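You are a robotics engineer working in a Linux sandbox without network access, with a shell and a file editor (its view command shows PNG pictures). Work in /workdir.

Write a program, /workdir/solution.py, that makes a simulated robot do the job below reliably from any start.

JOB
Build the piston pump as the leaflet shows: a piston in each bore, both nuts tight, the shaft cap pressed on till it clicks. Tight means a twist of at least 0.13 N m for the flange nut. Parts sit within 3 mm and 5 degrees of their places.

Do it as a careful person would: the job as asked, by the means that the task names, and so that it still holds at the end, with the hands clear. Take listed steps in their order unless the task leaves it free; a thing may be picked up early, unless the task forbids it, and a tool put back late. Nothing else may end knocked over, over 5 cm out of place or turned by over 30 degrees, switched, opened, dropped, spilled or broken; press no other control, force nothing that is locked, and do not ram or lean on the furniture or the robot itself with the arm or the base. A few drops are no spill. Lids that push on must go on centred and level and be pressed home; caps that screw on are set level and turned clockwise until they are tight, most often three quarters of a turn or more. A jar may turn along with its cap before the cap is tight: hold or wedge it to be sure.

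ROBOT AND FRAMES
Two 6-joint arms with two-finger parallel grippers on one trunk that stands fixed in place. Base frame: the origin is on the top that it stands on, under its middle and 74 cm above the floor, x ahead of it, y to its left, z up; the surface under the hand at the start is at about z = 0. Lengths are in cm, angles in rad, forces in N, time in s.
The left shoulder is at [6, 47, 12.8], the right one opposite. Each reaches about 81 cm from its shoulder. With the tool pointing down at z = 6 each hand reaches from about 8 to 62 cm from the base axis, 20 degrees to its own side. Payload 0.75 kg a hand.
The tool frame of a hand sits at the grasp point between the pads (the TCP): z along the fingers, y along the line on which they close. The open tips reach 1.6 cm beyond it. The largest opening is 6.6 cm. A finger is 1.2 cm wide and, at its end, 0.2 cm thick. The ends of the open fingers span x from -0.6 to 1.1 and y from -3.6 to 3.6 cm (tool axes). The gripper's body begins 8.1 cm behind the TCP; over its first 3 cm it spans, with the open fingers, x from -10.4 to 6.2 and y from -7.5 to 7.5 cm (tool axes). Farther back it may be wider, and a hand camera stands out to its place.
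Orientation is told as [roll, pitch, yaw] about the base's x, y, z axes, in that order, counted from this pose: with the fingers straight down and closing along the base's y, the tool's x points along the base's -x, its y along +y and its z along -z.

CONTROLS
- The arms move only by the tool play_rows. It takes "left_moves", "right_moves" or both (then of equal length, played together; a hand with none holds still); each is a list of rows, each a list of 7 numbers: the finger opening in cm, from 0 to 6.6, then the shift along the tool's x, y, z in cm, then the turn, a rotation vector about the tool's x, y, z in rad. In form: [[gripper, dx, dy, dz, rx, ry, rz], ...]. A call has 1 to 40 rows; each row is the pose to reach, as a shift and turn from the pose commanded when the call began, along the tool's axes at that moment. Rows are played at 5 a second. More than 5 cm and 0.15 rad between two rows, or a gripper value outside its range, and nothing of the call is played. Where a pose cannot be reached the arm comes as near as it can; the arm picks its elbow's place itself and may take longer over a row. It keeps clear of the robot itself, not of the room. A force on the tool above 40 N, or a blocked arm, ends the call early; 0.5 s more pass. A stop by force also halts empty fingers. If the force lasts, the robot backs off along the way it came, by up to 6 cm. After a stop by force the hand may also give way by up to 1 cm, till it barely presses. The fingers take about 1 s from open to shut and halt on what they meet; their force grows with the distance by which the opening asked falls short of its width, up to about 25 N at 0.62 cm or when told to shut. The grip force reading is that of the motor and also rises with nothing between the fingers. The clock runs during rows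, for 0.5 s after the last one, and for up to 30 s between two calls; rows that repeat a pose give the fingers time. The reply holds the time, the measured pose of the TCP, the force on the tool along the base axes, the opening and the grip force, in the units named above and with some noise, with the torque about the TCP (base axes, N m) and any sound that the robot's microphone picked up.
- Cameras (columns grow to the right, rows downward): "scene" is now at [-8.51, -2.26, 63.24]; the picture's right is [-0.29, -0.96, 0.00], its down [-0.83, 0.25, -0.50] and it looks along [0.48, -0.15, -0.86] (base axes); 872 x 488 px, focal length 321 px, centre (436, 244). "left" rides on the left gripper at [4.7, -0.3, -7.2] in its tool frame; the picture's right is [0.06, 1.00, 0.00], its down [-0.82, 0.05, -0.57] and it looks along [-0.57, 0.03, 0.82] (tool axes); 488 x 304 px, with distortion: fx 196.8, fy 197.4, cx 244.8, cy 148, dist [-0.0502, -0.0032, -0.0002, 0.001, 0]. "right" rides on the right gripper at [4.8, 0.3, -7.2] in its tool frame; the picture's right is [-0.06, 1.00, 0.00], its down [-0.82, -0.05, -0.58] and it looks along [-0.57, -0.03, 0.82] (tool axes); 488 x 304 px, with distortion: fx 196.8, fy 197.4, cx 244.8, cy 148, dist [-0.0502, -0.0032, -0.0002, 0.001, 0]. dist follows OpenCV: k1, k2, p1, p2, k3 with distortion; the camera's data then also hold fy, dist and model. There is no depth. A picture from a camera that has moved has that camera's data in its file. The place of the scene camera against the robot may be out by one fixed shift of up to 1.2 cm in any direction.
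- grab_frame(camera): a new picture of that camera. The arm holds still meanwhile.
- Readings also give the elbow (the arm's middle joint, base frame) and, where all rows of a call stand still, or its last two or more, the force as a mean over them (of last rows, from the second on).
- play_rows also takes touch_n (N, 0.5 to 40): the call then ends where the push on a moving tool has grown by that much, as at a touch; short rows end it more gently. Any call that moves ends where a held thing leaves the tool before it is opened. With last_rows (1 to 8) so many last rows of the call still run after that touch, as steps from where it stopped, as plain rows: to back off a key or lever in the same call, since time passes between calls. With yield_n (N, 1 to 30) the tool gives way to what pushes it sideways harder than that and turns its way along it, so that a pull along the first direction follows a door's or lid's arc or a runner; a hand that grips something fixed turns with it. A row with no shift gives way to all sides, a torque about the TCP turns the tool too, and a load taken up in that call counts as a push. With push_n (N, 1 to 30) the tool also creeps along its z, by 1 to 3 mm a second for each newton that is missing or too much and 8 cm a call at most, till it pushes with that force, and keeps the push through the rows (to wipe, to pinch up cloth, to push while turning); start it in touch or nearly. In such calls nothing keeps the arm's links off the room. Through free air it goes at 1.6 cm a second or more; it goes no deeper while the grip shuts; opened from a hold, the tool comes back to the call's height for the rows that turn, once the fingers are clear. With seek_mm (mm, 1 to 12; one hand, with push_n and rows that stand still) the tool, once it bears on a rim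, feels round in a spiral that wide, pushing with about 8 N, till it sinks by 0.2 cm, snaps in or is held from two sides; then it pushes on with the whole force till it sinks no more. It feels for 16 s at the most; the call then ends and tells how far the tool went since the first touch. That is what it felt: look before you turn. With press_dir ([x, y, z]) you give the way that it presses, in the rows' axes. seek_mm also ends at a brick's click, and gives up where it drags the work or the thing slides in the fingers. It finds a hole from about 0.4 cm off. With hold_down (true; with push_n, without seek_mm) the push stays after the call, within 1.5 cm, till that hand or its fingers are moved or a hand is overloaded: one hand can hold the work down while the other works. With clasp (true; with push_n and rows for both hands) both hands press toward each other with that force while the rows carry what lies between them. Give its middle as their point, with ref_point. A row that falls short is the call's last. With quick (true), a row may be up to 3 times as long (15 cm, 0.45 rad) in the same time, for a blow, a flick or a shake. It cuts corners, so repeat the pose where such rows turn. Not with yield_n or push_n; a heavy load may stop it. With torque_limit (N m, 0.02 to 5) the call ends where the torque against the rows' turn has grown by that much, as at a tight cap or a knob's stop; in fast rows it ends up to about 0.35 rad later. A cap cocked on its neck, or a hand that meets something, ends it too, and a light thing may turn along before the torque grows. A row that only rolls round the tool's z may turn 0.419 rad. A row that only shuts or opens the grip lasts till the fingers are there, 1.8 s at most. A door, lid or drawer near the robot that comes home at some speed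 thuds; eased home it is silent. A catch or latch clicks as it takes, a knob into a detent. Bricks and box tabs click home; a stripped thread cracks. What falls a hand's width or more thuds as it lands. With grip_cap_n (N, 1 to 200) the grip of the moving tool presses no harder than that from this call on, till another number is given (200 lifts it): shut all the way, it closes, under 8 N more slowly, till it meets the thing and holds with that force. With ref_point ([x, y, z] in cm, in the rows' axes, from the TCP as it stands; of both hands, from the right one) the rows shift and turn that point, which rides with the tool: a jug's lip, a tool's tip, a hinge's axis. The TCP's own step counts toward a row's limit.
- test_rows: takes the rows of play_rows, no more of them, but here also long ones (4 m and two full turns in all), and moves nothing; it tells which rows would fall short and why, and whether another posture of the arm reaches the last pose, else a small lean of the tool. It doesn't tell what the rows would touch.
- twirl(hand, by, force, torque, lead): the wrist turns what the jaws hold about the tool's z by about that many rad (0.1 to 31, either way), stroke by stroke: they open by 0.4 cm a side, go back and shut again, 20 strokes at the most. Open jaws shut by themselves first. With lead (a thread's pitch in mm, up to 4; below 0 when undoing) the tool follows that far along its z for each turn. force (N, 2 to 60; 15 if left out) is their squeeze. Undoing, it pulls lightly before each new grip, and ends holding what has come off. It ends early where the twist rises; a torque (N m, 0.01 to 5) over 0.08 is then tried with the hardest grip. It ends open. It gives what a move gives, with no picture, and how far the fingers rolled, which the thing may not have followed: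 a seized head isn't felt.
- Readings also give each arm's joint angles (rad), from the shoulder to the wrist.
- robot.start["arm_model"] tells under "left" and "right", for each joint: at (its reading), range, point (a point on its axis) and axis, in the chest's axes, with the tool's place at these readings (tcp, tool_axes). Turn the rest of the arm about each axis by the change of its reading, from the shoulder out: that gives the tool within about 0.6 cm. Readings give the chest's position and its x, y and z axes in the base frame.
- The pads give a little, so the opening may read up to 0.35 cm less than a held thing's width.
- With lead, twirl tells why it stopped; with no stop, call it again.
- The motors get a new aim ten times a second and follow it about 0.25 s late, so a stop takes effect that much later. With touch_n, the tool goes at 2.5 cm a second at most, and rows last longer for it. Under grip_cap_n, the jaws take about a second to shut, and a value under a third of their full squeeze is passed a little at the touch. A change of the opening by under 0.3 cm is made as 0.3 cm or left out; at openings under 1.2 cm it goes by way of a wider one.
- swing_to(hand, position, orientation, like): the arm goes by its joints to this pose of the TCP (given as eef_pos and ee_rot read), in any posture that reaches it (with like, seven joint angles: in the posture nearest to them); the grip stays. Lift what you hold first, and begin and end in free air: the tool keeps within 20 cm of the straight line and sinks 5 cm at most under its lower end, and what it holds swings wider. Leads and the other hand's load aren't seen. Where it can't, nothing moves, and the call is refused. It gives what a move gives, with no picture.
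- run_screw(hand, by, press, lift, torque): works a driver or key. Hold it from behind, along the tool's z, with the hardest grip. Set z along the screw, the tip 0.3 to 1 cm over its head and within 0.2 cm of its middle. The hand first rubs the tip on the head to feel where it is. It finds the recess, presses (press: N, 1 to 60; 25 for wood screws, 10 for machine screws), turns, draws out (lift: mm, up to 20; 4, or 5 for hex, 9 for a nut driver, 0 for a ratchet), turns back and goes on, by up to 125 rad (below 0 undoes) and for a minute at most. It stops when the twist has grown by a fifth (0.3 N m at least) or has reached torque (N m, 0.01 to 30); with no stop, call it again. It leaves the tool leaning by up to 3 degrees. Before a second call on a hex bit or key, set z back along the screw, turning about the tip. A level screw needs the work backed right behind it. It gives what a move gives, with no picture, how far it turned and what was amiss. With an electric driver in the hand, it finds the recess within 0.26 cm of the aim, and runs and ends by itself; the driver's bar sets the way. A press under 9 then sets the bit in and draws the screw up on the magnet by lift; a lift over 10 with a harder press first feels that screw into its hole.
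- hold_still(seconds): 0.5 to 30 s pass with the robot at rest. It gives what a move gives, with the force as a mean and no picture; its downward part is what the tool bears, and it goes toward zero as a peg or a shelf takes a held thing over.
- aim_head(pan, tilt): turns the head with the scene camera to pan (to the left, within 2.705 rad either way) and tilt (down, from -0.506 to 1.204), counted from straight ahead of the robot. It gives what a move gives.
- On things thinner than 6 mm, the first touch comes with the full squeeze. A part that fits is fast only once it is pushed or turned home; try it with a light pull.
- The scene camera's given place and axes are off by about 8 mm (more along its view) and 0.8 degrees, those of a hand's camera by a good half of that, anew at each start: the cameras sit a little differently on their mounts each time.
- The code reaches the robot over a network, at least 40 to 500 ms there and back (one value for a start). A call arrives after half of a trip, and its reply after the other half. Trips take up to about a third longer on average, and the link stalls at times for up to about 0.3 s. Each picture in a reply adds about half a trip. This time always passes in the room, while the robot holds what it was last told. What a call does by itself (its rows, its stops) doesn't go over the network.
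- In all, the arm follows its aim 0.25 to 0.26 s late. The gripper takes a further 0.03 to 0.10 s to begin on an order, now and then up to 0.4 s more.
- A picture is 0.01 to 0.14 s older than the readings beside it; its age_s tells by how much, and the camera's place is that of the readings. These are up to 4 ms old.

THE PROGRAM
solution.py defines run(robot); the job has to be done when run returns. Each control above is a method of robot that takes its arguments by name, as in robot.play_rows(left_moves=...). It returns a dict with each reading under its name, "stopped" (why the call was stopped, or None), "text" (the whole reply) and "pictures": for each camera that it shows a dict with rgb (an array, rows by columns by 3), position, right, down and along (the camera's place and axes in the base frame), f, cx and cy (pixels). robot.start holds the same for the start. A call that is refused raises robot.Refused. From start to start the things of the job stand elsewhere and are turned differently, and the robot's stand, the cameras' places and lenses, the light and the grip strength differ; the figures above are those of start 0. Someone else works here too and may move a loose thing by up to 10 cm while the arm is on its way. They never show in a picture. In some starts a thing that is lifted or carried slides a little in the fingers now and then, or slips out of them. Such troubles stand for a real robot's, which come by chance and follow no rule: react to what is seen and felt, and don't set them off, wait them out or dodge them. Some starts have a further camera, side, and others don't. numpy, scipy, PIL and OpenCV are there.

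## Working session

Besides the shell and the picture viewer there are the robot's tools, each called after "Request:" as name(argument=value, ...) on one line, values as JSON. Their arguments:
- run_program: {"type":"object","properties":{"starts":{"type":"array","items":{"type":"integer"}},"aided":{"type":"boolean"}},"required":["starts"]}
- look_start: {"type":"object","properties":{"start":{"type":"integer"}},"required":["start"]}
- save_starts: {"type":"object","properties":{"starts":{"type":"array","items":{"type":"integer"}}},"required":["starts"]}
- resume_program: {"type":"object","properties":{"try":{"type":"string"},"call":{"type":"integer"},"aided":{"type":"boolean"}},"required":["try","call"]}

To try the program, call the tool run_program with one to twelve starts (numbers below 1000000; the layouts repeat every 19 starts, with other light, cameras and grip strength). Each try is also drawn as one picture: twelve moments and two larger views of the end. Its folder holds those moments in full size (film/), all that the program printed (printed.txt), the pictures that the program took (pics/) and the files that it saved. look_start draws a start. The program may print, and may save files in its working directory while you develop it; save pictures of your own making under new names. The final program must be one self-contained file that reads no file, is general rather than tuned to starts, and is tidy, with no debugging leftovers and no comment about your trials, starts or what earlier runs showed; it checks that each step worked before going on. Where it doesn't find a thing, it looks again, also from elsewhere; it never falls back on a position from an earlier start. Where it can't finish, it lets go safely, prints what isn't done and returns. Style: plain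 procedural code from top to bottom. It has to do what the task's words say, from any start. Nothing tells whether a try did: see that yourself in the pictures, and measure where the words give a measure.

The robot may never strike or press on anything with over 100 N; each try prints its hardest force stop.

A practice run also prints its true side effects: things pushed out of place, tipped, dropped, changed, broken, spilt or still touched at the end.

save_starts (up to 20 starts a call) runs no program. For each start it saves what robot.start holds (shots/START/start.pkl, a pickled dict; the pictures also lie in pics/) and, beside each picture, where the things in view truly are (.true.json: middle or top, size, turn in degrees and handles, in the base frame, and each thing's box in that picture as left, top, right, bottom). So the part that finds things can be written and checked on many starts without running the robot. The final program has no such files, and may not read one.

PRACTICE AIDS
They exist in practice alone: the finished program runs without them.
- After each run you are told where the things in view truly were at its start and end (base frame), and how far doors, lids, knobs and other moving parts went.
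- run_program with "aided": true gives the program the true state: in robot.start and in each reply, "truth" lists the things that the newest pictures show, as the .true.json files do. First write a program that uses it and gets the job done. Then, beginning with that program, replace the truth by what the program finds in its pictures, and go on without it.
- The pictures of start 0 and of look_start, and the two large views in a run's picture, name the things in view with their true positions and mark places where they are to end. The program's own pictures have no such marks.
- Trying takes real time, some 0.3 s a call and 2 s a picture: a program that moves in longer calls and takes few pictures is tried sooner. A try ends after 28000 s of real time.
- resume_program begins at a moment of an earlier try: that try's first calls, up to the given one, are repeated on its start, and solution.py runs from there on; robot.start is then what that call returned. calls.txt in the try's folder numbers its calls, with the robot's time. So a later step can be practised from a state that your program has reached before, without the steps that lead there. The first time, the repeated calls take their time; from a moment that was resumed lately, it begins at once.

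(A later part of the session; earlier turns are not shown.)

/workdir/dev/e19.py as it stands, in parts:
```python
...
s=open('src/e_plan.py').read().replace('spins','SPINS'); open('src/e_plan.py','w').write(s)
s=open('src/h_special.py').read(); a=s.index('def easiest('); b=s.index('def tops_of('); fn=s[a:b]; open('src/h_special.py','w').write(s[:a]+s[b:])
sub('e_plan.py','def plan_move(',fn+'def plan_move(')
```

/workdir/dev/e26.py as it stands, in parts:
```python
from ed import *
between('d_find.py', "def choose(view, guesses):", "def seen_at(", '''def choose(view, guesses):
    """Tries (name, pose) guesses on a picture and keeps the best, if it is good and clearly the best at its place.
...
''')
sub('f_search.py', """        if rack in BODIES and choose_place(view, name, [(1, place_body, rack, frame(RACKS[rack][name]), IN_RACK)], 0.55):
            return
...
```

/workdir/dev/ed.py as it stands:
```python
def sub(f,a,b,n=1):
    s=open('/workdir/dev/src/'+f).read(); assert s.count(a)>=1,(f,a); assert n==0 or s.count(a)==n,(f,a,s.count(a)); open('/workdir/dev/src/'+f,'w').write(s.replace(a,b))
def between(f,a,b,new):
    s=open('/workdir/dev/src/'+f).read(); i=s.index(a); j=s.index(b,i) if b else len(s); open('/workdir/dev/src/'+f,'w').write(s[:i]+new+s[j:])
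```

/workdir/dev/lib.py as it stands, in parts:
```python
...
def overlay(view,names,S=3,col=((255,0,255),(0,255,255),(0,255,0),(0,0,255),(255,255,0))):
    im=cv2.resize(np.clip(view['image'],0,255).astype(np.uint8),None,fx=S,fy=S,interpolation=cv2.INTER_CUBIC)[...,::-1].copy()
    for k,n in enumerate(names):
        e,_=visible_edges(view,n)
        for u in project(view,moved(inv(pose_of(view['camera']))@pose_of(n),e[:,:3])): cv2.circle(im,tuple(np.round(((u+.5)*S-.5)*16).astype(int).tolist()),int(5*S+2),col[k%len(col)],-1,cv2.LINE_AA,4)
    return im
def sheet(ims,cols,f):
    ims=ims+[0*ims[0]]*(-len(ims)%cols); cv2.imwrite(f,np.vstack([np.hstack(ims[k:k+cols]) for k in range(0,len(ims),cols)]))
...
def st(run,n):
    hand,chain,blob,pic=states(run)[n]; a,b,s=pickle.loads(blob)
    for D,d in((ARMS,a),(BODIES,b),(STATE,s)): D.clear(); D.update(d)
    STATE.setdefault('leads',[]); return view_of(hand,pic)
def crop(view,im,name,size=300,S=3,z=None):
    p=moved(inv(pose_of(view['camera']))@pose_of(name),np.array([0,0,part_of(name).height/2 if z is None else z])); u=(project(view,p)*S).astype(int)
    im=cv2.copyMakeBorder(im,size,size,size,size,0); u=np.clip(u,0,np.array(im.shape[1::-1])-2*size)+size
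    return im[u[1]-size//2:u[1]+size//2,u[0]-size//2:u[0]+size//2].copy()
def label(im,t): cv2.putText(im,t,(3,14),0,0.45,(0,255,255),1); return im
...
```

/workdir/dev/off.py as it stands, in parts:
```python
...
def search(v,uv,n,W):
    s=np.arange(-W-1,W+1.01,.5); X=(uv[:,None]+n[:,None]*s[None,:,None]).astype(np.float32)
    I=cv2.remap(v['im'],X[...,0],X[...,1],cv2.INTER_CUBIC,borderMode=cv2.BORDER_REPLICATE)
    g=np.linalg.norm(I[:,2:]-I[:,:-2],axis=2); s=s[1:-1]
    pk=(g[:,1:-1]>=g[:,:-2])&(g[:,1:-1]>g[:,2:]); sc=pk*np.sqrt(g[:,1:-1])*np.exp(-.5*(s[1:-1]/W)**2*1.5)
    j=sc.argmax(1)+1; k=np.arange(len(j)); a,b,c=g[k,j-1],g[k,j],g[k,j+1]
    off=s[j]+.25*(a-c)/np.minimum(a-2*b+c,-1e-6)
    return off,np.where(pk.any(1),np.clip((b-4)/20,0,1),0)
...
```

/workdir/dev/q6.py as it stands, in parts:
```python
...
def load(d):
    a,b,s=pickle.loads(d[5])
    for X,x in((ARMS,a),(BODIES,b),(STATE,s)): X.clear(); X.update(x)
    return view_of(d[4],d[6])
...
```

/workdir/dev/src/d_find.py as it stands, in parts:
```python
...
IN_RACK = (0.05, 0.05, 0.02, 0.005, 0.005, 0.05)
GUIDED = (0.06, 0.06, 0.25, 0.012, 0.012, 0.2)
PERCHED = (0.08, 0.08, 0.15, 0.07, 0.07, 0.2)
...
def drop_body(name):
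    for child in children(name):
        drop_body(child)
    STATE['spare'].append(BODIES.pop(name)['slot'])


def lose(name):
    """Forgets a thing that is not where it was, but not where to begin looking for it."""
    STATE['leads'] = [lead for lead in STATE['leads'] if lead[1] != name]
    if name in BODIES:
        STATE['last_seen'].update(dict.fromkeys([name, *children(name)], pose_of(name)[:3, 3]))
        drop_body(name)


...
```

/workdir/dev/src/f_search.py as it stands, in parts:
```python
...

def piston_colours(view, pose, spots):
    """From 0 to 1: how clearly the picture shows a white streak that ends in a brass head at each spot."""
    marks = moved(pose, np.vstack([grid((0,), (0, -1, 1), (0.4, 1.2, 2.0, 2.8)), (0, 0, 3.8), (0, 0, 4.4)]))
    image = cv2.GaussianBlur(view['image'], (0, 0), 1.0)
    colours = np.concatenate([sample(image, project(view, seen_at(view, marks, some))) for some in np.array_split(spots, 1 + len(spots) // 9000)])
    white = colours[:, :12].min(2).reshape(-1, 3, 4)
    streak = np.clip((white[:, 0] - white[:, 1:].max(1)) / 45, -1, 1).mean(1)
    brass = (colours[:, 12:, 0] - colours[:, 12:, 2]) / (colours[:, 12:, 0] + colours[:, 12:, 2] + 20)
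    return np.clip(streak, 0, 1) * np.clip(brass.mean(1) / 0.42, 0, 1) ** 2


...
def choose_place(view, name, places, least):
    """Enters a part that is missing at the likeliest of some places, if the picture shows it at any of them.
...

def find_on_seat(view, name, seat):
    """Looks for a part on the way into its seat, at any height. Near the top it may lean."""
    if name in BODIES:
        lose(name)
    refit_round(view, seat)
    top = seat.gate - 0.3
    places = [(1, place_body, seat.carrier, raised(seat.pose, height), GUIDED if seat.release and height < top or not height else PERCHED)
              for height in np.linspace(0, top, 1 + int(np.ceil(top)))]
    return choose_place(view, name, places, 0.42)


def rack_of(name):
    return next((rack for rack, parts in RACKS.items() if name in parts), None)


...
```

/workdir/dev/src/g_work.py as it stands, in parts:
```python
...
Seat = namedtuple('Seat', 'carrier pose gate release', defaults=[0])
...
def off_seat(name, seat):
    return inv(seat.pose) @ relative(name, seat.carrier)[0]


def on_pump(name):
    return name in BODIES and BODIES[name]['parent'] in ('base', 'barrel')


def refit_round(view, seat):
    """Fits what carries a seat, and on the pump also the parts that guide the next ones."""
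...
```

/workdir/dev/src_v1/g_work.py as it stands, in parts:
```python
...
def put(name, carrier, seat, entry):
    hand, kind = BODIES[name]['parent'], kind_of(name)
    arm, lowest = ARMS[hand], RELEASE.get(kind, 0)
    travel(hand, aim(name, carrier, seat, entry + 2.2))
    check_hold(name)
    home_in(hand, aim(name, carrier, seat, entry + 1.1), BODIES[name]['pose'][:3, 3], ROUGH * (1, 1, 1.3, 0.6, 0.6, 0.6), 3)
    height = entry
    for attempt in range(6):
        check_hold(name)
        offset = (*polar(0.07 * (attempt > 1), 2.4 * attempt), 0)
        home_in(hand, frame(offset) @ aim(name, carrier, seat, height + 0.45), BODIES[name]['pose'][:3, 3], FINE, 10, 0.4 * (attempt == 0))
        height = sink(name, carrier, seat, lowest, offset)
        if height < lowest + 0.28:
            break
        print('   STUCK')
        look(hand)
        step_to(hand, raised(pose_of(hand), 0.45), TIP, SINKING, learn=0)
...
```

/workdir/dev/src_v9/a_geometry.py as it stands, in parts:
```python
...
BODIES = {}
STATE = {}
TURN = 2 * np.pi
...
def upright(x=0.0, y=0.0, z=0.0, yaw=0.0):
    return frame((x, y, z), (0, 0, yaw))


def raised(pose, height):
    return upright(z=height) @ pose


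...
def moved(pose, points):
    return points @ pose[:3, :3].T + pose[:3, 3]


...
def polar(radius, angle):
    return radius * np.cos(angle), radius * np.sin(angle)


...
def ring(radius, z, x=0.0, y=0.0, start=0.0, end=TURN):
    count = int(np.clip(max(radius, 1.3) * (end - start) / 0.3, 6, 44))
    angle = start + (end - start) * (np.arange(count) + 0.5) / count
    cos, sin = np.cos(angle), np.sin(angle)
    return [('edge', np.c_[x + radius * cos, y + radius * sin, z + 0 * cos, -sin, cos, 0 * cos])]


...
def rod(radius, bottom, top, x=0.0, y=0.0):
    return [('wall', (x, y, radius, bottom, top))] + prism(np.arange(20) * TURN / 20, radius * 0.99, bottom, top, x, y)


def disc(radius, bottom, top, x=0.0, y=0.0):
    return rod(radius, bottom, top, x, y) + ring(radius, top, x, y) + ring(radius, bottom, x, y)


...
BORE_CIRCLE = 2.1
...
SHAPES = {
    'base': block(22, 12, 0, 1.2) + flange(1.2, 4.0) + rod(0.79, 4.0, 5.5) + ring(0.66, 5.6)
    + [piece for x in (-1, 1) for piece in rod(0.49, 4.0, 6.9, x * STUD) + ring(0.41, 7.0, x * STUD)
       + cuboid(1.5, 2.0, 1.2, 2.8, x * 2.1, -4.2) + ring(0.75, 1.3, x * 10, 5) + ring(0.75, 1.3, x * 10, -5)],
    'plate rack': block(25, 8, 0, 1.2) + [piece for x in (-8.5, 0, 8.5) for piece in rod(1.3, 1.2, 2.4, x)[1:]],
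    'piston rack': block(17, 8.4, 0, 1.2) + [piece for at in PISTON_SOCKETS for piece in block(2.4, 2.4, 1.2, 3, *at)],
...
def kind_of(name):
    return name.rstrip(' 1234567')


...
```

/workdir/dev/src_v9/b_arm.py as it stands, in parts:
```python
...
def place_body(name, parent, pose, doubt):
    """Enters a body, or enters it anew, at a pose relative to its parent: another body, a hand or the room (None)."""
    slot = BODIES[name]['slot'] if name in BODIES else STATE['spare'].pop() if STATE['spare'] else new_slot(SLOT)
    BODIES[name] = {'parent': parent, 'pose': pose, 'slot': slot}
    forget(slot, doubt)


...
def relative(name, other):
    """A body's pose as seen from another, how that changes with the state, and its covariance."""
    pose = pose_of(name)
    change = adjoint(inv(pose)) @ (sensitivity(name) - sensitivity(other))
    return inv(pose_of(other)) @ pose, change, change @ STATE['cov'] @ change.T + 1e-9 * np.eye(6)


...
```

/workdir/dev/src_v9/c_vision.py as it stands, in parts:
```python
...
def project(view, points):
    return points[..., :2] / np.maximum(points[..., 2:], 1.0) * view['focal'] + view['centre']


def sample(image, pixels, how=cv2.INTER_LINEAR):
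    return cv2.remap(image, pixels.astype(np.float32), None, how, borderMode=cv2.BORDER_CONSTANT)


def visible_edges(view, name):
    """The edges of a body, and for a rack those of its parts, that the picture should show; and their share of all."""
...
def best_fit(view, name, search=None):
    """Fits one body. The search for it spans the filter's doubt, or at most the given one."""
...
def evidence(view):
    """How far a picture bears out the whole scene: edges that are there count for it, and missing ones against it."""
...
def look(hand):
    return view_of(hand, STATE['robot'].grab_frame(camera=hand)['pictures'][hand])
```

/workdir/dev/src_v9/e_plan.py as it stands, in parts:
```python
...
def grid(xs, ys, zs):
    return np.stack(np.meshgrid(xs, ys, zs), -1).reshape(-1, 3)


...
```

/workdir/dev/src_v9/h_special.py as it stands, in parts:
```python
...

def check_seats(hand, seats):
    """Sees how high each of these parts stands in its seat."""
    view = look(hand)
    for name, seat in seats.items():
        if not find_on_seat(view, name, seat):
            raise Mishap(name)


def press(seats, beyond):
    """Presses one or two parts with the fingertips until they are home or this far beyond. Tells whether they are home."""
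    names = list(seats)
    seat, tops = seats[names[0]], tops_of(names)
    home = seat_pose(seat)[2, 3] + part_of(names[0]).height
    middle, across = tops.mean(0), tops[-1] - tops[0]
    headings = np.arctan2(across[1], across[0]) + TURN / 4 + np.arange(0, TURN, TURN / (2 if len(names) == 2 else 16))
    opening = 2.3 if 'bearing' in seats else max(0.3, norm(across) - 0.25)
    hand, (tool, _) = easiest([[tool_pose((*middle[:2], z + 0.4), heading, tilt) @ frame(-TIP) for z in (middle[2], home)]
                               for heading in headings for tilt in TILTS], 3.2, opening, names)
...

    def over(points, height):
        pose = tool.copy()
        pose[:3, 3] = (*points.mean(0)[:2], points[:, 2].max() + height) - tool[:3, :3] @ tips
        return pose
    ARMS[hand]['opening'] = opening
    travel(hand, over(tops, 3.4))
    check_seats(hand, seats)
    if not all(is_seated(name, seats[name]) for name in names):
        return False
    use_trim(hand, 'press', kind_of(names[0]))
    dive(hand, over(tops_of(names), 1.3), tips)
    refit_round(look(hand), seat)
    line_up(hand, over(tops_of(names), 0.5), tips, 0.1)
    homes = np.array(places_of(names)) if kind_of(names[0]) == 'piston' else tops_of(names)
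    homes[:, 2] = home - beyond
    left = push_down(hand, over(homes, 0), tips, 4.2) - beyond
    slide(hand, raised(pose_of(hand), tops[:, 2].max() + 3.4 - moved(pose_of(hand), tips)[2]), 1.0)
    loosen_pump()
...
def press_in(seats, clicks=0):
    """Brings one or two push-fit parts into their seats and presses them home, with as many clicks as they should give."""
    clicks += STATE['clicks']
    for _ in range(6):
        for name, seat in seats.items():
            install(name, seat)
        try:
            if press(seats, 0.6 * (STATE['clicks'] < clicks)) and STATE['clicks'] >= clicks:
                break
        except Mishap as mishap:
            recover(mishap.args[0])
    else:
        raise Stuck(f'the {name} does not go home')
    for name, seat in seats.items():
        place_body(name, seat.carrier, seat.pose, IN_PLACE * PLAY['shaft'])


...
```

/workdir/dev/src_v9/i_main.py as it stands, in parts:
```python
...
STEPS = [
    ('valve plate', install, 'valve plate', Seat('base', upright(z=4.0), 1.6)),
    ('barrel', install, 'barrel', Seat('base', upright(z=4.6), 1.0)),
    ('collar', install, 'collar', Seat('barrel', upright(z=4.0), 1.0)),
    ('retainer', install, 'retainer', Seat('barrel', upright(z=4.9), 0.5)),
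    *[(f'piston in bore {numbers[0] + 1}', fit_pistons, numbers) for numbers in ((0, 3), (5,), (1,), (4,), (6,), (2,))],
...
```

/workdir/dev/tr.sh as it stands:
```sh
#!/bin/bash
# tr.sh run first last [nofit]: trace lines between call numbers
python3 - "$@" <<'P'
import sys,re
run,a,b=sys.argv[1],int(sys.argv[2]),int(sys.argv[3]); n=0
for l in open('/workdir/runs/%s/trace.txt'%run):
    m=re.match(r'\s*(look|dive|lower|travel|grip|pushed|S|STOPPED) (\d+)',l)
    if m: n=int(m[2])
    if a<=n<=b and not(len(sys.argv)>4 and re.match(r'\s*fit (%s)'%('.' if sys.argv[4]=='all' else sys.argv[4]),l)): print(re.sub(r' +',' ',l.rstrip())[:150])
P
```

```bash
cd /workdir/dev; for r in 20 24 25 26 27 37; do echo $r $(grep -A400 "^PRESS \['shaft" ../runs/060_start$r/trace.txt | grep -B14 "onseat shaft" | grep look | awk '{print $2}' | head -4); done
cat > g2.py <<'P'
from lib import *
import re
ims=[]
for r,n in (('25',None),('26',410),('37',None)):
    run='060_start'+r
    L=open('/workdir/runs/%s/trace.txt'%run).read().split("PRESS ['shaft']")[1]
    n=int(re.search(r'look (\d+)',L)[1])
    v=st(run,n)
    seat=STEPS[10][2]['shaft']
    refit_round(v,seat)
    place_body('shaft','barrel',seat.pose,GUIDED)
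    im=overlay(v,['shaft','retainer'],4); a=crop(v,im,'shaft',520,4,z=8)
    raw=overlay(v,[],4); b=crop(v,raw,'shaft',520,4,z=8)
    ims+=[label(a,run+' %d'%n),b]
sheet([ims[k] for k in (0,2,4,1,3,5)],3,'/tmp/a.jpg')
P
python3 g2.py
```

```text
20
24 407
25
26 439 441 461 463
27 421
37
```

View /tmp/a.jpg

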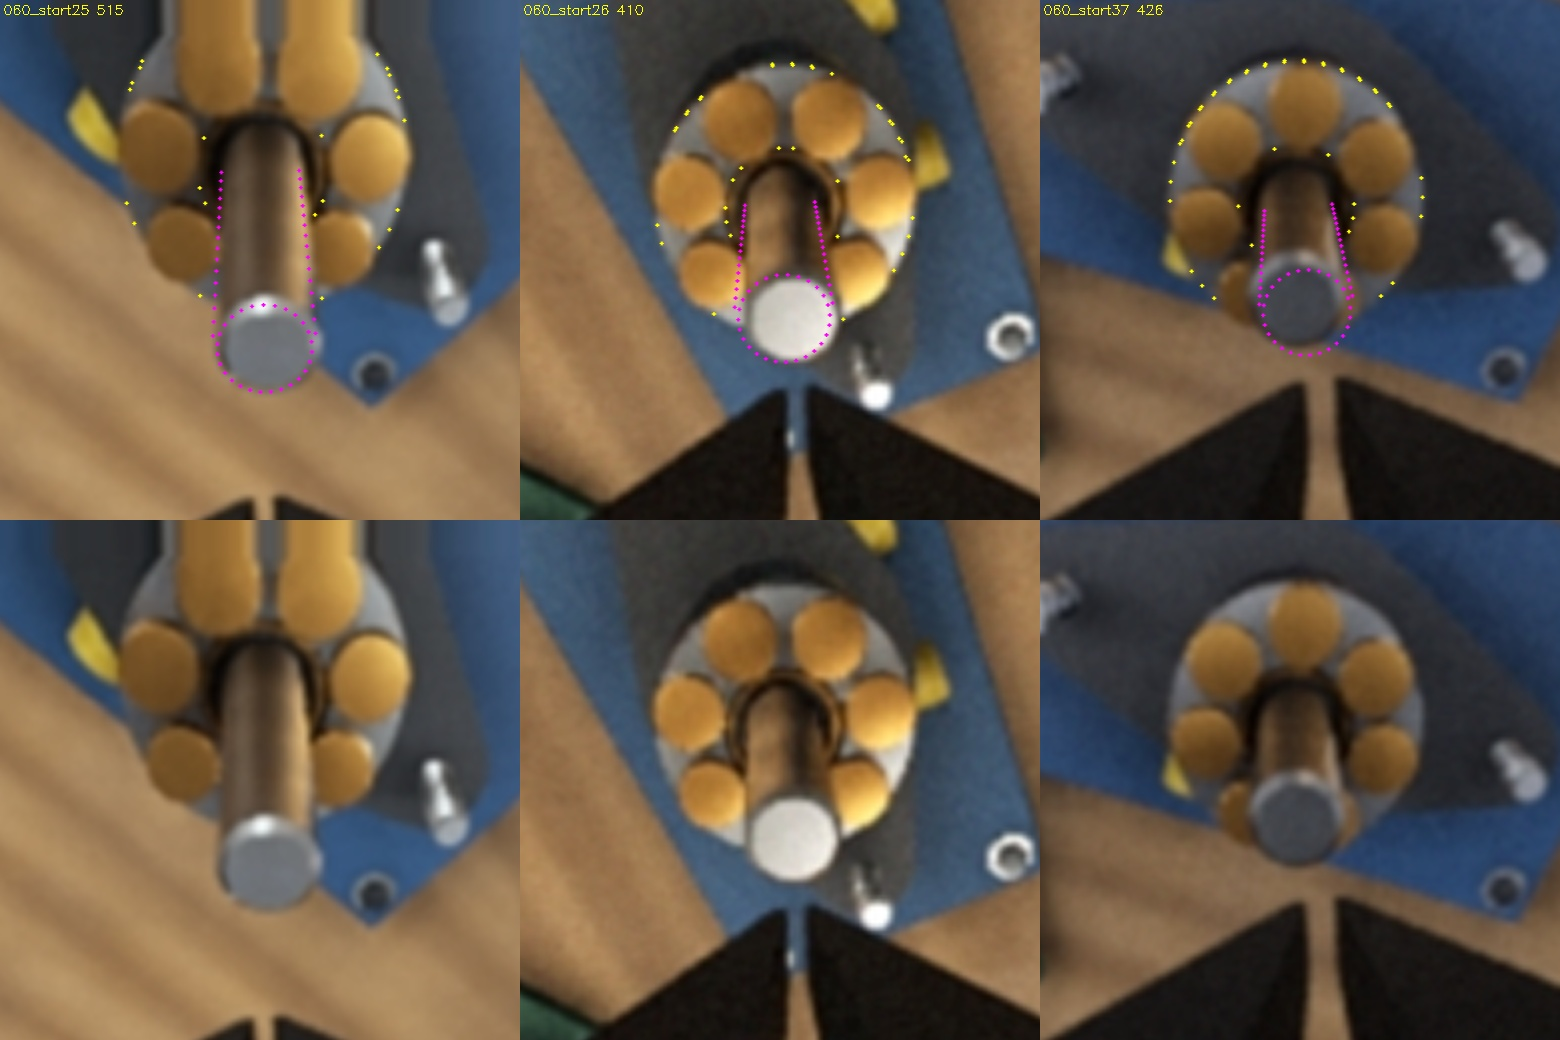

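```bash
cd /workdir/dev; grep -n "MISHAP\|STOPPED.*force\|FOUND" ../runs/060_start20/trace.txt | cut -c1-170; a=$(grep -B40 -m1 "MISHAP" ../runs/060_start20/trace.txt | grep look | tail -1 | awk '{print $2}'); ./tr.sh 060_start20 $((a-2)) $((a+22)) 'LOSE|ev' | grep -v "lower\|dive" | head -100
```

```text
106:!! FOUND plate rack None [44.99 27.34  0.   -0.    0.   -1.54]
595:!! MISHAP piston 1 ['press_in', 'press', 'check_seats'] 
615:!! FOUND piston 1 barrel [30.85  5.43  5.17  0.02  0.02  0.13]
634:!! MISHAP piston 1 ['press_in', 'press', 'check_seats'] 
654:!! FOUND piston 1 barrel [30.86  5.45  5.19  0.02  0.02  0.11]
1010:!! MISHAP piston 2 ['press_in', 'press', 'check_seats'] 
1030:!! FOUND piston 2 barrel [29.64  7.07  5.73  0.    0.01  0.21]
2092:!! STOPPED 820 stopped in row 3 (left hand): the force on the tool passed its limit at 40 N (the readings
 pushed 214 left 0.15 [-0. -1. 1.5]
 slide 215 [28.71 5.31 19.69]
 look 216 left
 fit base 0.71/0.44 [ 0.02 0.04 0.01 0. -0. -0. ]
 fit retainer 0.70/0.86 [0.1 0.03 0.02 0. 0.01 0. ]
 fit barrel 0.46/0.07 [ 0.02 0.02 0.01 0.01 -0. -0. ]
 fit piston 1 0.54/0.53 [ 0.03 0.02 -0.4 -0. 0.01 0. ]
 fit piston 1 0.48/0.53 [ 0. 0.1 -0.92 -0.02 -0. 0.02]
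 fit piston 1 0.40/0.68 [-0.05 0.44 -0.12 -0.04 -0.04 0.06]
 fit piston 1 0.24/0.75 [-0.02 0.35 -0.58 -0.06 -0.05 0.13]
 fit piston 1 0.44/0.82 [ 0.12 0.15 -0.36 -0.25 -0.06 0.38]
 onseat piston 1 False
!! MISHAP piston 1 ['press_in', 'press', 'check_seats']
== checkpoint mishap216 call 216 t 341.9 cpu 26
 grip 217 5.1 -> width 5.11 force 0.0
 slide 218 [28.73 5.43 23.93]
 LOOK AT [30.84 5.51 10.39] 8.3 0
 travel 219 left [29.29 8.09 18.69] miss [-0.17 -0.07 -0.02] t 347.6
 look 220 left
 fit base 0.68/0.67 [-0.01 -0.02 -0. -0. -0. -0. ]
 fit retainer 0.66/0.81 [ 0.04 0.05 0.01 -0. 0. 0. ]
 fit barrel 0.57/0.14 [-0.01 0.05 -0. -0. 0.02 -0.02]
 fit piston 1 0.63/0.47 [ 0.01 -0.06 -0.49 0.01 0.01 -0.01]
 fit piston 1 0.57/0.52 [ 0.01 -0.03 -1.2 -0. 0. -0.01]
 fit piston 1 0.38/0.73 [-0.06 0.15 -1. -0.03 -0.02 0.03]
 fit piston 1 0.14/0.77 [ 0. -0.1 0.41 0. -0.01 -0.02]
 fit piston 1 0.13/0.84 [-0.11 -0.09 0.12 0.04 0.08 0.16]
 onseat piston 1 True [ 0.01 -0.03 -0.48 0.01 0.01 -0. ]
!! FOUND piston 1 barrel [30.85 5.43 5.17 0.02 0.02 0.13]
PRESS ['piston 1', 'piston 4']
 travel 221 left [28.85 5.12 19.39] miss [ 0.14 0.01 -0.1 ] t 350.4
 look 222 left
 fit base 0.69/0.52 [ 0.04 0.03 0.03 0. -0. -0. ]
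 fit retainer 0.73/0.83 [-0.03 -0.05 0.03 0. -0. -0. ]
 fit barrel 0.36/0.10 [ 0.02 -0.02 -0.02 0. -0.01 -0. ]
 fit piston 1 0.58/0.56 [-0.01 -0. -0.63 0.01 0. -0. ]
 fit piston 1 0.49/0.54 [-0.05 0.07 -1.04 -0.02 -0.01 0.01]
 fit piston 1 0.44/0.69 [-0.06 0.12 -1.82 -0.01 0. 0.02]
 fit piston 1 0.19/0.74 [ 0.05 0.2 -0.58 -0.03 0.01 0. ]
 fit piston 1 0.44/0.82 [ 0.07 0.16 -0.39 -0.21 -0.1 0.28]
 onseat piston 1 False
!! MISHAP piston 1 ['press_in', 'press', 'check_seats']
== checkpoint mishap222 call 222 t 350.4 cpu 27
 grip 223 6.6 -> width 6.59 force 0.0
 slide 224 [28.69 5.11 23.66]
 LOOK AT [30.82 5.47 10.38] 8.3 0
 travel 225 left [29.28 8.04 18.68] miss [-0.17 -0.08 -0.1 ] t 356.0
 look 226 left
 fit base 0.68/0.67 [-0. 0.03 0.01 0. -0. 0. ]
 fit retainer 0.68/0.77 [ 0. 0.02 0. 0. 0. -0. ]
 fit barrel 0.59/0.16 [-0. 0.02 -0. 0. -0.01 -0. ]
 fit piston 1 0.67/0.47 [ 0.03 -0.02 -0.48 0.01 0.01 -0. ]
 fit piston 1 0.63/0.52 [ 0.03 -0. -1.29 -0. 0. 0. ]
 fit piston 1 0.38/0.73 [-0.05 0.18 -1.06 -0.02 -0.02 0.03]
 fit piston 1 0.12/0.77 [-0.06 -0.13 0.38 0.01 -0. -0.03]
 fit piston 1 0.13/0.84 [ 0.2 0.02 0.12 0.04 -0.09 -0. ]
 onseat piston 1 True [ 0.03 -0.01 -0.47 0.01 0.01 -0. ]
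!! FOUND piston 1 barrel [30.86 5.45 5.19 0.02 0.02 0.11]
PRESS ['piston 1', 'piston 4']
 travel 227 left [28.83 5.13 19.38] miss [ 0.08 -0.01 -0.09] t 358.9
 look 228 left
 fit base 0.69/0.52 [ 0.02 0.01 -0. 0. 0. -0. ]
 fit retainer 0.70/0.83 [-0.01 -0.05 0.02 0. 0. 0. ]
 fit barrel 0.33/0.11 [ 0.01 -0.05 -0.04 0. -0. 0.01]
 fit piston 1 0.57/0.56 [-0.04 0.03 -0.25 -0.02 -0.01 0.01]
 fit piston 1 0.51/0.53 [-0.05 0.09 -0.96 -0.02 -0.01 0.02]
 fit piston 1 0.44/0.69 [-0.04 0.1 -1.59 -0.04 -0.02 0.03]
 fit piston 1 0.15/0.74 [-0.11 0.13 -0.58 -0.02 -0.03 0.11]
 fit piston 1 0.38/0.82 [ 0.24 0.12 -0.36 -0.2 -0.15 -0.07]
 onseat piston 1 True [-0.04 0.02 -0.25 -0.02 -0.01 0. ]
 fit base 0.69/0.52 [ 0. 0. -0. 0. 0. -0.]
 fit retainer 0.67/1.00 [-0. -0. 0.01 0. 0. 0. ]
 fit barrel 0.33/0.11 [ 0.01 -0.04 -0.03 -0. -0. 0.01]
 fit piston 4 0.58/0.56 [-0.06 -0.13 -0.02 0.01 -0.01 0.02]
 fit piston 4 0.53/0.59 [-0.04 -0.13 -0.81 0. -0. 0.02]
 fit piston 4 0.44/0.67 [-0.04 -0.11 -1.53 -0.01 0.01 0.02]
 fit piston 4 0.42/0.75 [ 0.1 0.14 -0.29 -0.03 0.02 0.32]
 fit piston 4 0.45/0.81 [ 0.12 0.1 0.12 -0.13 0.08 0.03]
 onseat piston 4 True [-0.04 -0.09 -0.01 0.01 -0.01 0. ]
 look 230 left
 fit base 0.70/0.46 [ 0.05 0.01 -0.01 0. 0. 0. ]
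 fit retainer 0.71/0.88 [-0. -0.01 0.01 0. -0. 0. ]
 fit barrel 0.54/0.13 [-0.01 -0. -0. -0. 0. -0. ]
 pushed 232 left -0.22 [ 0.4 0. -2.2]
 slide 233 [28.74 5.21 19.53]
 look 234 left
 fit base 0.69/0.52 [-0.01 0.03 0.02 0. 0. -0. ]
 fit retainer 0.72/0.88 [-0.02 -0.02 0.01 0. -0. 0. ]
 fit barrel 0.49/0.10 [ 0.03 -0.05 -0.01 0.01 -0.01 -0. ]
 fit piston 1 0.59/0.56 [-0.03 0.01 -0.22 -0.02 -0.01 0. ]
 fit piston 1 0.56/0.53 [-0.07 0.08 -0.92 -0.03 -0.01 0.02]
 fit piston 1 0.42/0.69 [-0.12 0.43 -0.01 -0.04 -0.04 0.09]
 fit piston 1 0.25/0.74 [-0.09 0.31 -0.51 -0.05 -0.05 0.27]
 fit piston 1 0.40/0.83 [ 0.15 0.33 -0.06 -0.16 -0.14 -0.32]
 onseat piston 1 True [-0.09 0.25 1.97 -0.03 -0.03 0.01]
 fit base 0.69/0.52 [ 0. 0. -0. -0. 0. -0.]
 fit retainer 0.71/0.86 [-0. -0. -0. 0. -0. 0.]
 fit barrel 0.42/0.11 [ 0.03 -0.07 -0.01 0.01 -0.01 0.01]
 fit piston 4 0.64/0.56 [-0.03 -0.09 -0.31 0.01 0. 0.01]
 fit piston 4 0.59/0.56 [-0.01 -0.06 -1.12 0.01 0. 0.01]
```

```bash
cd /workdir/dev; cat > g2.py <<'P'
from lib import *
import re
ims=[]
for n in (216,222,234):
    run='060_start20'
    v=st(run,n)
    for k,num in (('piston 1',0),('piston 4',3)):
        seat=Seat('barrel', upright(*polar(BORE_CIRCLE, num * TURN / 7), 1.1), 4.3, 4.0)
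        place_body(k,'barrel',seat.pose,GUIDED)
    refit_round(v,seat)
    e1=evidence(v); p=BODIES['piston 1']['pose']; drop_body('piston 1'); e0=evidence(v); place_body('piston 1','barrel',p,GUIDED)
    print(n,e0,e1,len(visible_edges(v,'piston 1')[0]))
    im=overlay(v,['piston 1','piston 4','retainer'],5); a=crop(v,im,'retainer',520,5,z=0)
    raw=overlay(v,[],5); b=crop(v,raw,'retainer',520,5,z=0)
    ims+=[label(a,run+' %d'%n),b]
sheet([ims[k] for k in (0,2,4,1,3,5)],3,'/tmp/a.jpg')
P
python3 g2.py
```

```text
216 262.1709348567725 264.9251015935635 41
222 244.46322829920385 250.9208321511235 41
234 256.2112008456408 261.3233970981556 41
```

View /tmp/a.jpg

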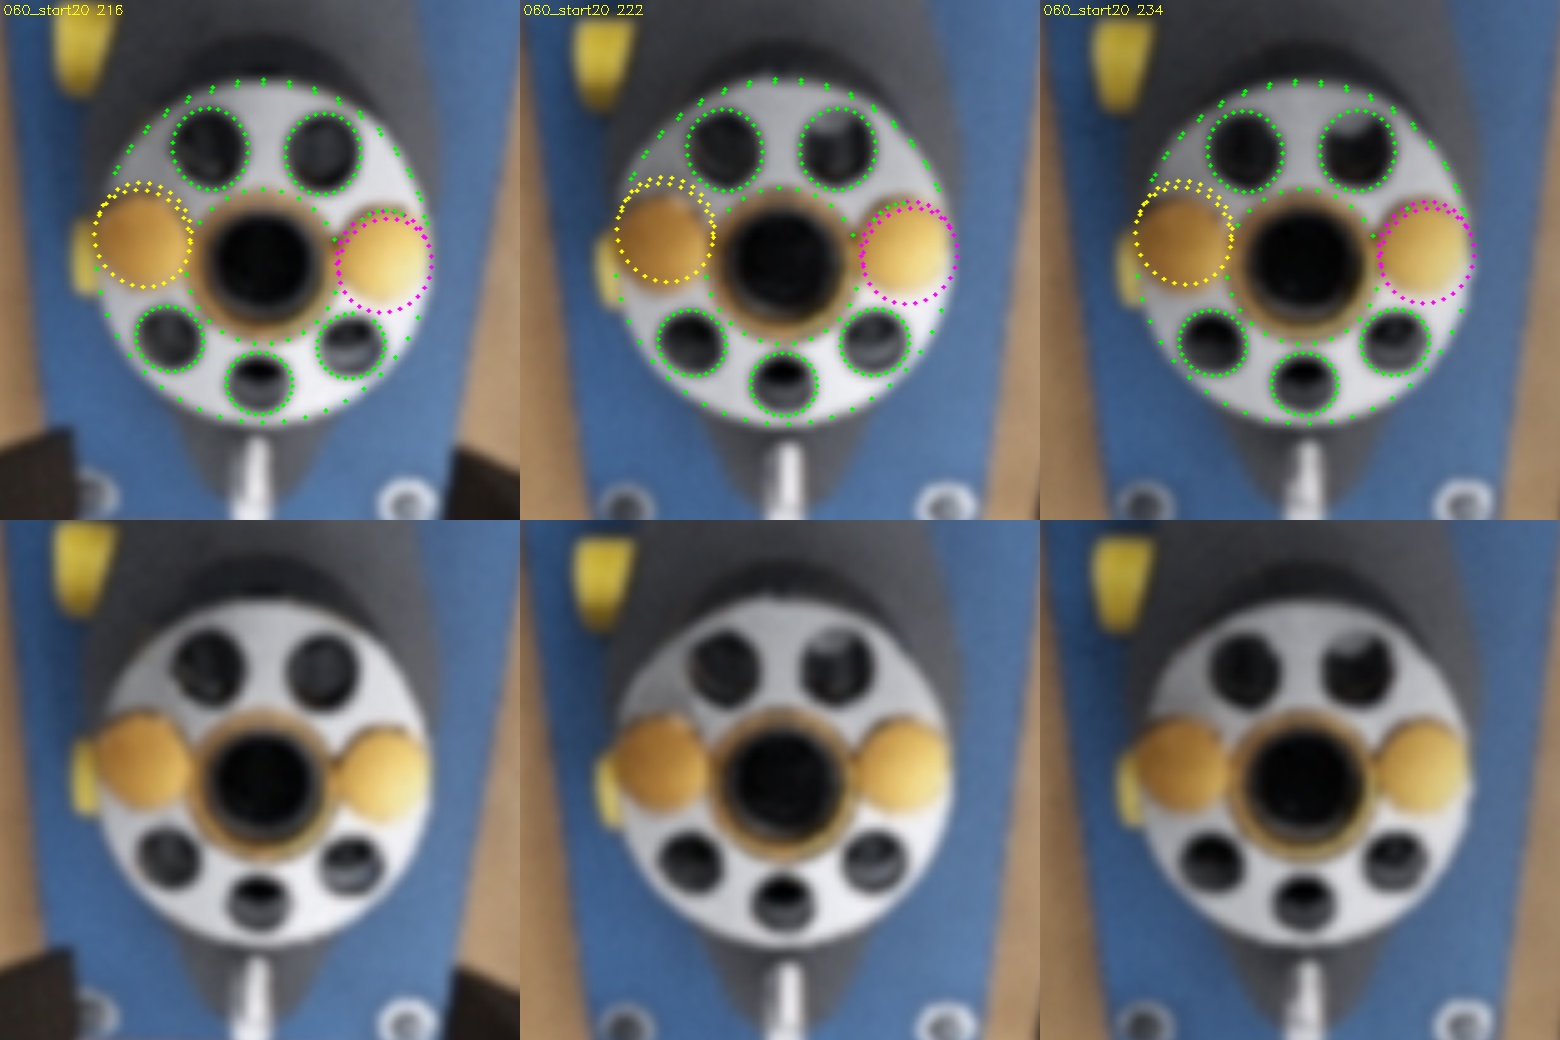

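```bash
cd /workdir/dev; cat > g3.py <<'P'
from lib import *
import re
SEATED=(0.06,0.06,0.03,0.015,0.015,0.2)
def piston(r,r2,z): return rod(r,4.27,4.7)+ring(r2,4.7)+ring(r,z) + rod(0.52, 3.5, 4.27) + ring(0.48, 3.45) + disc(0.545, 0.03, 3.04)
variants={'now':piston(0.79,0.79,4.27),'a':piston(0.75,0.75,4.27),'b':piston(0.72,0.72,4.27),'c':piston(0.79,0.7,4.27),'d':piston(0.75,0.68,4.27),'e':piston(0.69,0.69,4.27)}
res={k:[] for k in variants}; emp={k:[] for k in variants}
for r in (20,24,25,26,27,37):
    run='060_start%d'%r
    L=open('/workdir/runs/%s/trace.txt'%run).read()
    for m in re.finditer(r"PRESS \[('piston[^\]]*)\](?:(?!PRESS).)*?pushed \d+.*?look (\d+)",L,re.S):
        n=int(m[2]); names=eval('[%s]'%m[1])
        v=st(run,n); refit_round(v,Seat('barrel',None,0))
        for name in names:
            num=int(name[-1])-1
            for k,s in variants.items():
                SHAPES['piston']=s
                place_body(name,'barrel',upright(*polar(BORE_CIRCLE, num * TURN / 7), 1.1),SEATED)
                res[k].append(best_fit(v,name)['merit'])
        free=[k for k in range(7) if not on_pump('piston %d'%(k+1))]
        if free:
            for k,s in variants.items():
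                SHAPES['piston']=s; name='piston %d'%(free[0]+1)
                place_body(name,'barrel',upright(*polar(BORE_CIRCLE, free[0] * TURN / 7), 1.1),SEATED)
                emp[k].append(best_fit(v,name)['merit'])
for k in variants: print(k,np.percentile(res[k],[0,10,50,90]),'empty',np.percentile(emp[k],[50,90,100]))
P
python3 g3.py; python3 - <<'P'
import json,glob
f=sorted(glob.glob('/workdir/shots/0/pics/*true.json'))[0]
for t in (json.load(open(f)) if isinstance(json.load(open(f)),list) else json.load(open(f)).get('things',[]))[:40]:
    if 'piston' in str(t.get('name')): print(t); break
P
```

```text
now [0.446 0.566 0.635 0.708] empty [0.44  0.511 0.584]
a [0.505 0.55  0.625 0.696] empty [0.423 0.479 0.543]
b [0.397 0.494 0.56  0.626] empty [0.436 0.482 0.514]
c [0.445 0.473 0.556 0.63 ] empty [0.384 0.429 0.509]
d [0.397 0.437 0.495 0.572] empty [0.401 0.464 0.522]
e [0.392 0.448 0.498 0.564] empty [0.479 0.551 0.575]
{'name': 'piston', 'centre': [5.6, 26.7, 3.6], 'size': [1.6, 1.6, 4.7], 'yaw': -106.0, 'tilt': 0, 'foot_top_z': [1.2, 5.9]}
```

```bash
cd /workdir/dev; cat > e27.py <<'P'
from ed import *
sub('d_find.py',"GUIDED = (0.06","SEATED = (0.06, 0.06, 0.03, 0.015, 0.015, 0.2)\nGUIDED = (0.06")
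sub('f_search.py',"""    brass = (colours[:, 12:, 0] - colours[:, 12:, 2]) / (colours[:, 12:, 0] + colours[:, 12:, 2] + 20)
    return np.clip(streak, 0, 1) * np.clip(brass.mean(1) / 0.42, 0, 1) ** 2""","""    return np.clip(streak, 0, 1) * np.clip(yellowness(colours[:, 12:]).mean(1) / 0.42, 0, 1) ** 2""")
sub('f_search.py',"def piston_colours(","""def yellowness(colours):
    return (colours[..., 0] - colours[..., 2]) / (colours[..., 0] + colours[..., 2] + 20)


def piston_colours(""")
between('f_search.py',"def find_on_seat(","def rack_of(",'''def shows_brass(view, seat):
    """In outline, the head of a piston that is home hardly differs from its empty hole. In colour it does."""
    head = moved(relative(seat.carrier, view['camera'])[0] @ seat.pose, grid((-0.25, 0.25), (-0.25, 0.25), (4.7,)))
    colours = sample(view['image'], project(view, head)[None])[0]
    return yellowness(colours).min() > 0.15 and colours[:, 0].min() > 80


def find_on_seat(view, name, seat, home=False):
    """Looks for a part that is home or, unless it must be, at any height on the way there. Near the top it may lean."""
    if name in BODIES:
        lose(name)
    refit_round(view, seat)
    top = seat.gate - 0.3
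    places = [(1, place_body, seat.carrier, seat.pose, SEATED)]
    for height in () if home else np.linspace(0, top, 1 + int(np.ceil(top)))[1:]:
        places.append((0.8, place_body, seat.carrier, raised(seat.pose, height), GUIDED if seat.release and height < top else PERCHED))
    if not choose_place(view, name, places, 0.4) and kind_of(name) == 'piston' and shows_brass(view, seat):
        place_body(name, seat.carrier, seat.pose, SEATED)
    return name in BODIES


''')
sub('h_special.py','''def check_seats(hand, seats):
    """Sees how high each of these parts stands in its seat."""
    view = look(hand)
    for name, seat in seats.items():
        if not find_on_seat(view, name, seat):''','''def check_seats(hand, seats, home=False):
    """Sees how high each of these parts stands in its seat."""
    view = look(hand)
    for name, seat in seats.items():
        if not find_on_seat(view, name, seat, home):''')
sub('h_special.py',"until they are home or this far beyond. Tells whether they are home.","until they are home or this far beyond. Gives the height that is left:\n    from above, touch tells that better than sight.")
sub('h_special.py',"""for name in names):
        return False
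""","""for name in names):
        return np.inf
""")
sub('h_special.py',"""    check_seats(hand, seats)
    return all(off_seat(name, seats[name])[2, 3] < (0.6 if left < 0.2 else 0.25) for name in names)""","""    check_seats(hand, seats, left < 0.5)
    return left""")
sub('h_special.py',"""    for _ in range(6):
        for name, seat in seats.items():""","""    for attempt in range(6):
        for name, seat in seats.items():""")
sub('h_special.py',"if press(seats, 0.6 * (STATE['clicks'] < clicks)) and STATE","if press(seats, 0.6 * (STATE['clicks'] < clicks)) < 0.25 + 0.05 * attempt and STATE")
P
PYTHONPATH=. python3 e27.py; sed -i 's/lambda r,_,view,name,seat:_p(.  onseat/lambda r,_,view,name,seat,*a:_p('"'"'  onseat/' harness.py
cat > g4.py <<'P'
from lib import *
import re
def seats_for(names):
    out={}
    for name in names:
        if 'piston' in name: out[name]=Seat('barrel', upright(*polar(BORE_CIRCLE, (int(name[-1])-1) * TURN / 7), 1.1), 4.3, 4.0 if len(names)==2 else 1.8)
        else: out[name]=[s for s in STEPS if s[0]==name][0][2][name]
    return out
for r in sys.argv[1:]:
    run='060_start'+r; out=[]
    L=open('/workdir/runs/%s/trace.txt'%run).read()
    for blk in L.split('PRESS ')[1:]:
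        names=eval(blk.split('\n')[0]); seats=seats_for(names)
        blk=re.split('pressed|MISHAP',blk)[0]
        looks=[int(x) for x in re.findall(r'look (\d+)',blk)]
        o=[''.join(n[0]+n[-1] for n in names)]
        for n,home in ((looks[0],False),(looks[-1],False),(looks[-1],True)):
            v=st(run,n)
            for name,seat in seats.items():
                f=find_on_seat(v,name,seat,home); o.append('%.1f'%off_seat(name,seat)[2,3] if f else 'NONE')
        if 'piston' in names[0]:
            free=[k for k in range(7) if not on_pump('piston %d'%(k+1))]
            o.append('b%d'%shows_brass(v,seat)+''.join('%d'%shows_brass(v,seats_for(['piston %d'%(k+1)])['piston %d'%(k+1)]) for k in free))
        out.append(' '.join(o))
    print(r,' | '.join(out))
P
(python3 g4.py 20 24 25 & python3 g4.py 26 27 37; wait)
```

```text
20 p1p4 3.7 3.8 -0.0 -0.0 -0.0 -0.0 b100000 | p1p4 -0.0 0.0 -0.0 0.0 -0.0 0.0 b100000 | p1p4 -0.0 -0.0 -0.0 -0.0 -0.0 -0.0 b100000 | p1p4 -0.0 -0.0 -0.0 -0.0 -0.0 -0.0 b100000 | p6 1.5 -0.0 -0.0 b10000 | p2 1.3 -0.0 -0.0 b1000 | p2 -0.0 -0.0 -0.0 b1000 | p5 1.8 -0.0 -0.0 b100 | p7 1.1 -0.0 -0.0 b10 | p3 1.6 -0.0 -0.0 b1 | st 0.0 -0.0 -0.0 | bg 4.1 0.0 0.0 | cp -0.0 -0.0 -0.0
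24 p1p4 3.4 3.7 -0.0 -0.0 -0.0 -0.0 b100000 | p6 1.4 -0.0 -0.0 b10000 | p2 0.0 -0.0 -0.0 b1000 | p5 1.7 -0.0 -0.0 b100 | p7 1.9 0.0 -0.0 b10 | p3 1.6 0.0 0.0 b1 | st 0.0 0.0 0.0 | bg 4.7 -0.0 -0.0 | cp -0.0 -0.0 -0.0
25 p1p4 3.9 3.9 -0.0 -0.0 -0.0 -0.0 b100000 | p6 1.9 -0.0 -0.0 b10000 | p2 1.5 -0.0 -0.0 b1000 | p5 1.5 -0.0 -0.0 b100 | p7 1.6 0.0 -0.0 b10 | p3 1.7 -0.0 -0.0 b1 | st 0.0 0.0 0.0 | st 0.0 0.0 0.0 | st 0.0 0.0 0.0 | st 0.0 0.0 0.0 | st 0.0 0.0 0.0 | st 0.0 0.0 0.0
26 p1p4 3.5 4.0 0.0 -0.0 0.0 -0.0 b100000 | p6 1.5 -0.0 -0.0 b10000 | p2 1.6 -0.0 -0.0 b1000 | p5 2.1 0.0 0.0 b100 | p7 1.7 -0.0 -0.0 b10 | p3 1.5 -0.0 -0.0 b1 | st -0.0 -0.1 -0.1 | st -0.0 -0.0 -0.0 | st -0.1 -0.1 -0.1 | st -0.0 -0.0 -0.0 | st -0.1 -0.1 -0.1 | st -0.0 -0.1 -0.1
27 p1p4 3.5 3.9 0.0 -0.0 0.0 -0.0 b100000 | p6 1.5 -0.0 -0.0 b10000 | p2 1.4 -0.0 -0.0 b1000 | p5 1.5 -0.0 -0.0 b100 | p7 1.2 -0.0 -0.0 b10 | p3 1.3 0.0 0.0 b1 | st -0.0 0.0 0.0 | st 0.0 0.0 0.0 | bg 4.3 -0.0 -0.0 | cp -0.0 -0.0 -0.0
37 p1p4 3.7 3.9 -0.0 -0.0 -0.0 -0.0 b100000 | p6 1.8 0.0 -0.0 b10000 | p2 1.9 -0.0 -0.0 b1000 | p5 1.6 -0.0 -0.0 b100 | p7 1.7 -0.0 -0.0 b10 | p3 1.5 0.0 0.0 b1 | st -0.0 0.0 0.0 | st -0.0 -0.0 -0.0 | bg 3.8 -0.0 -0.0 | cp 0.0 -0.0 -0.0
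```

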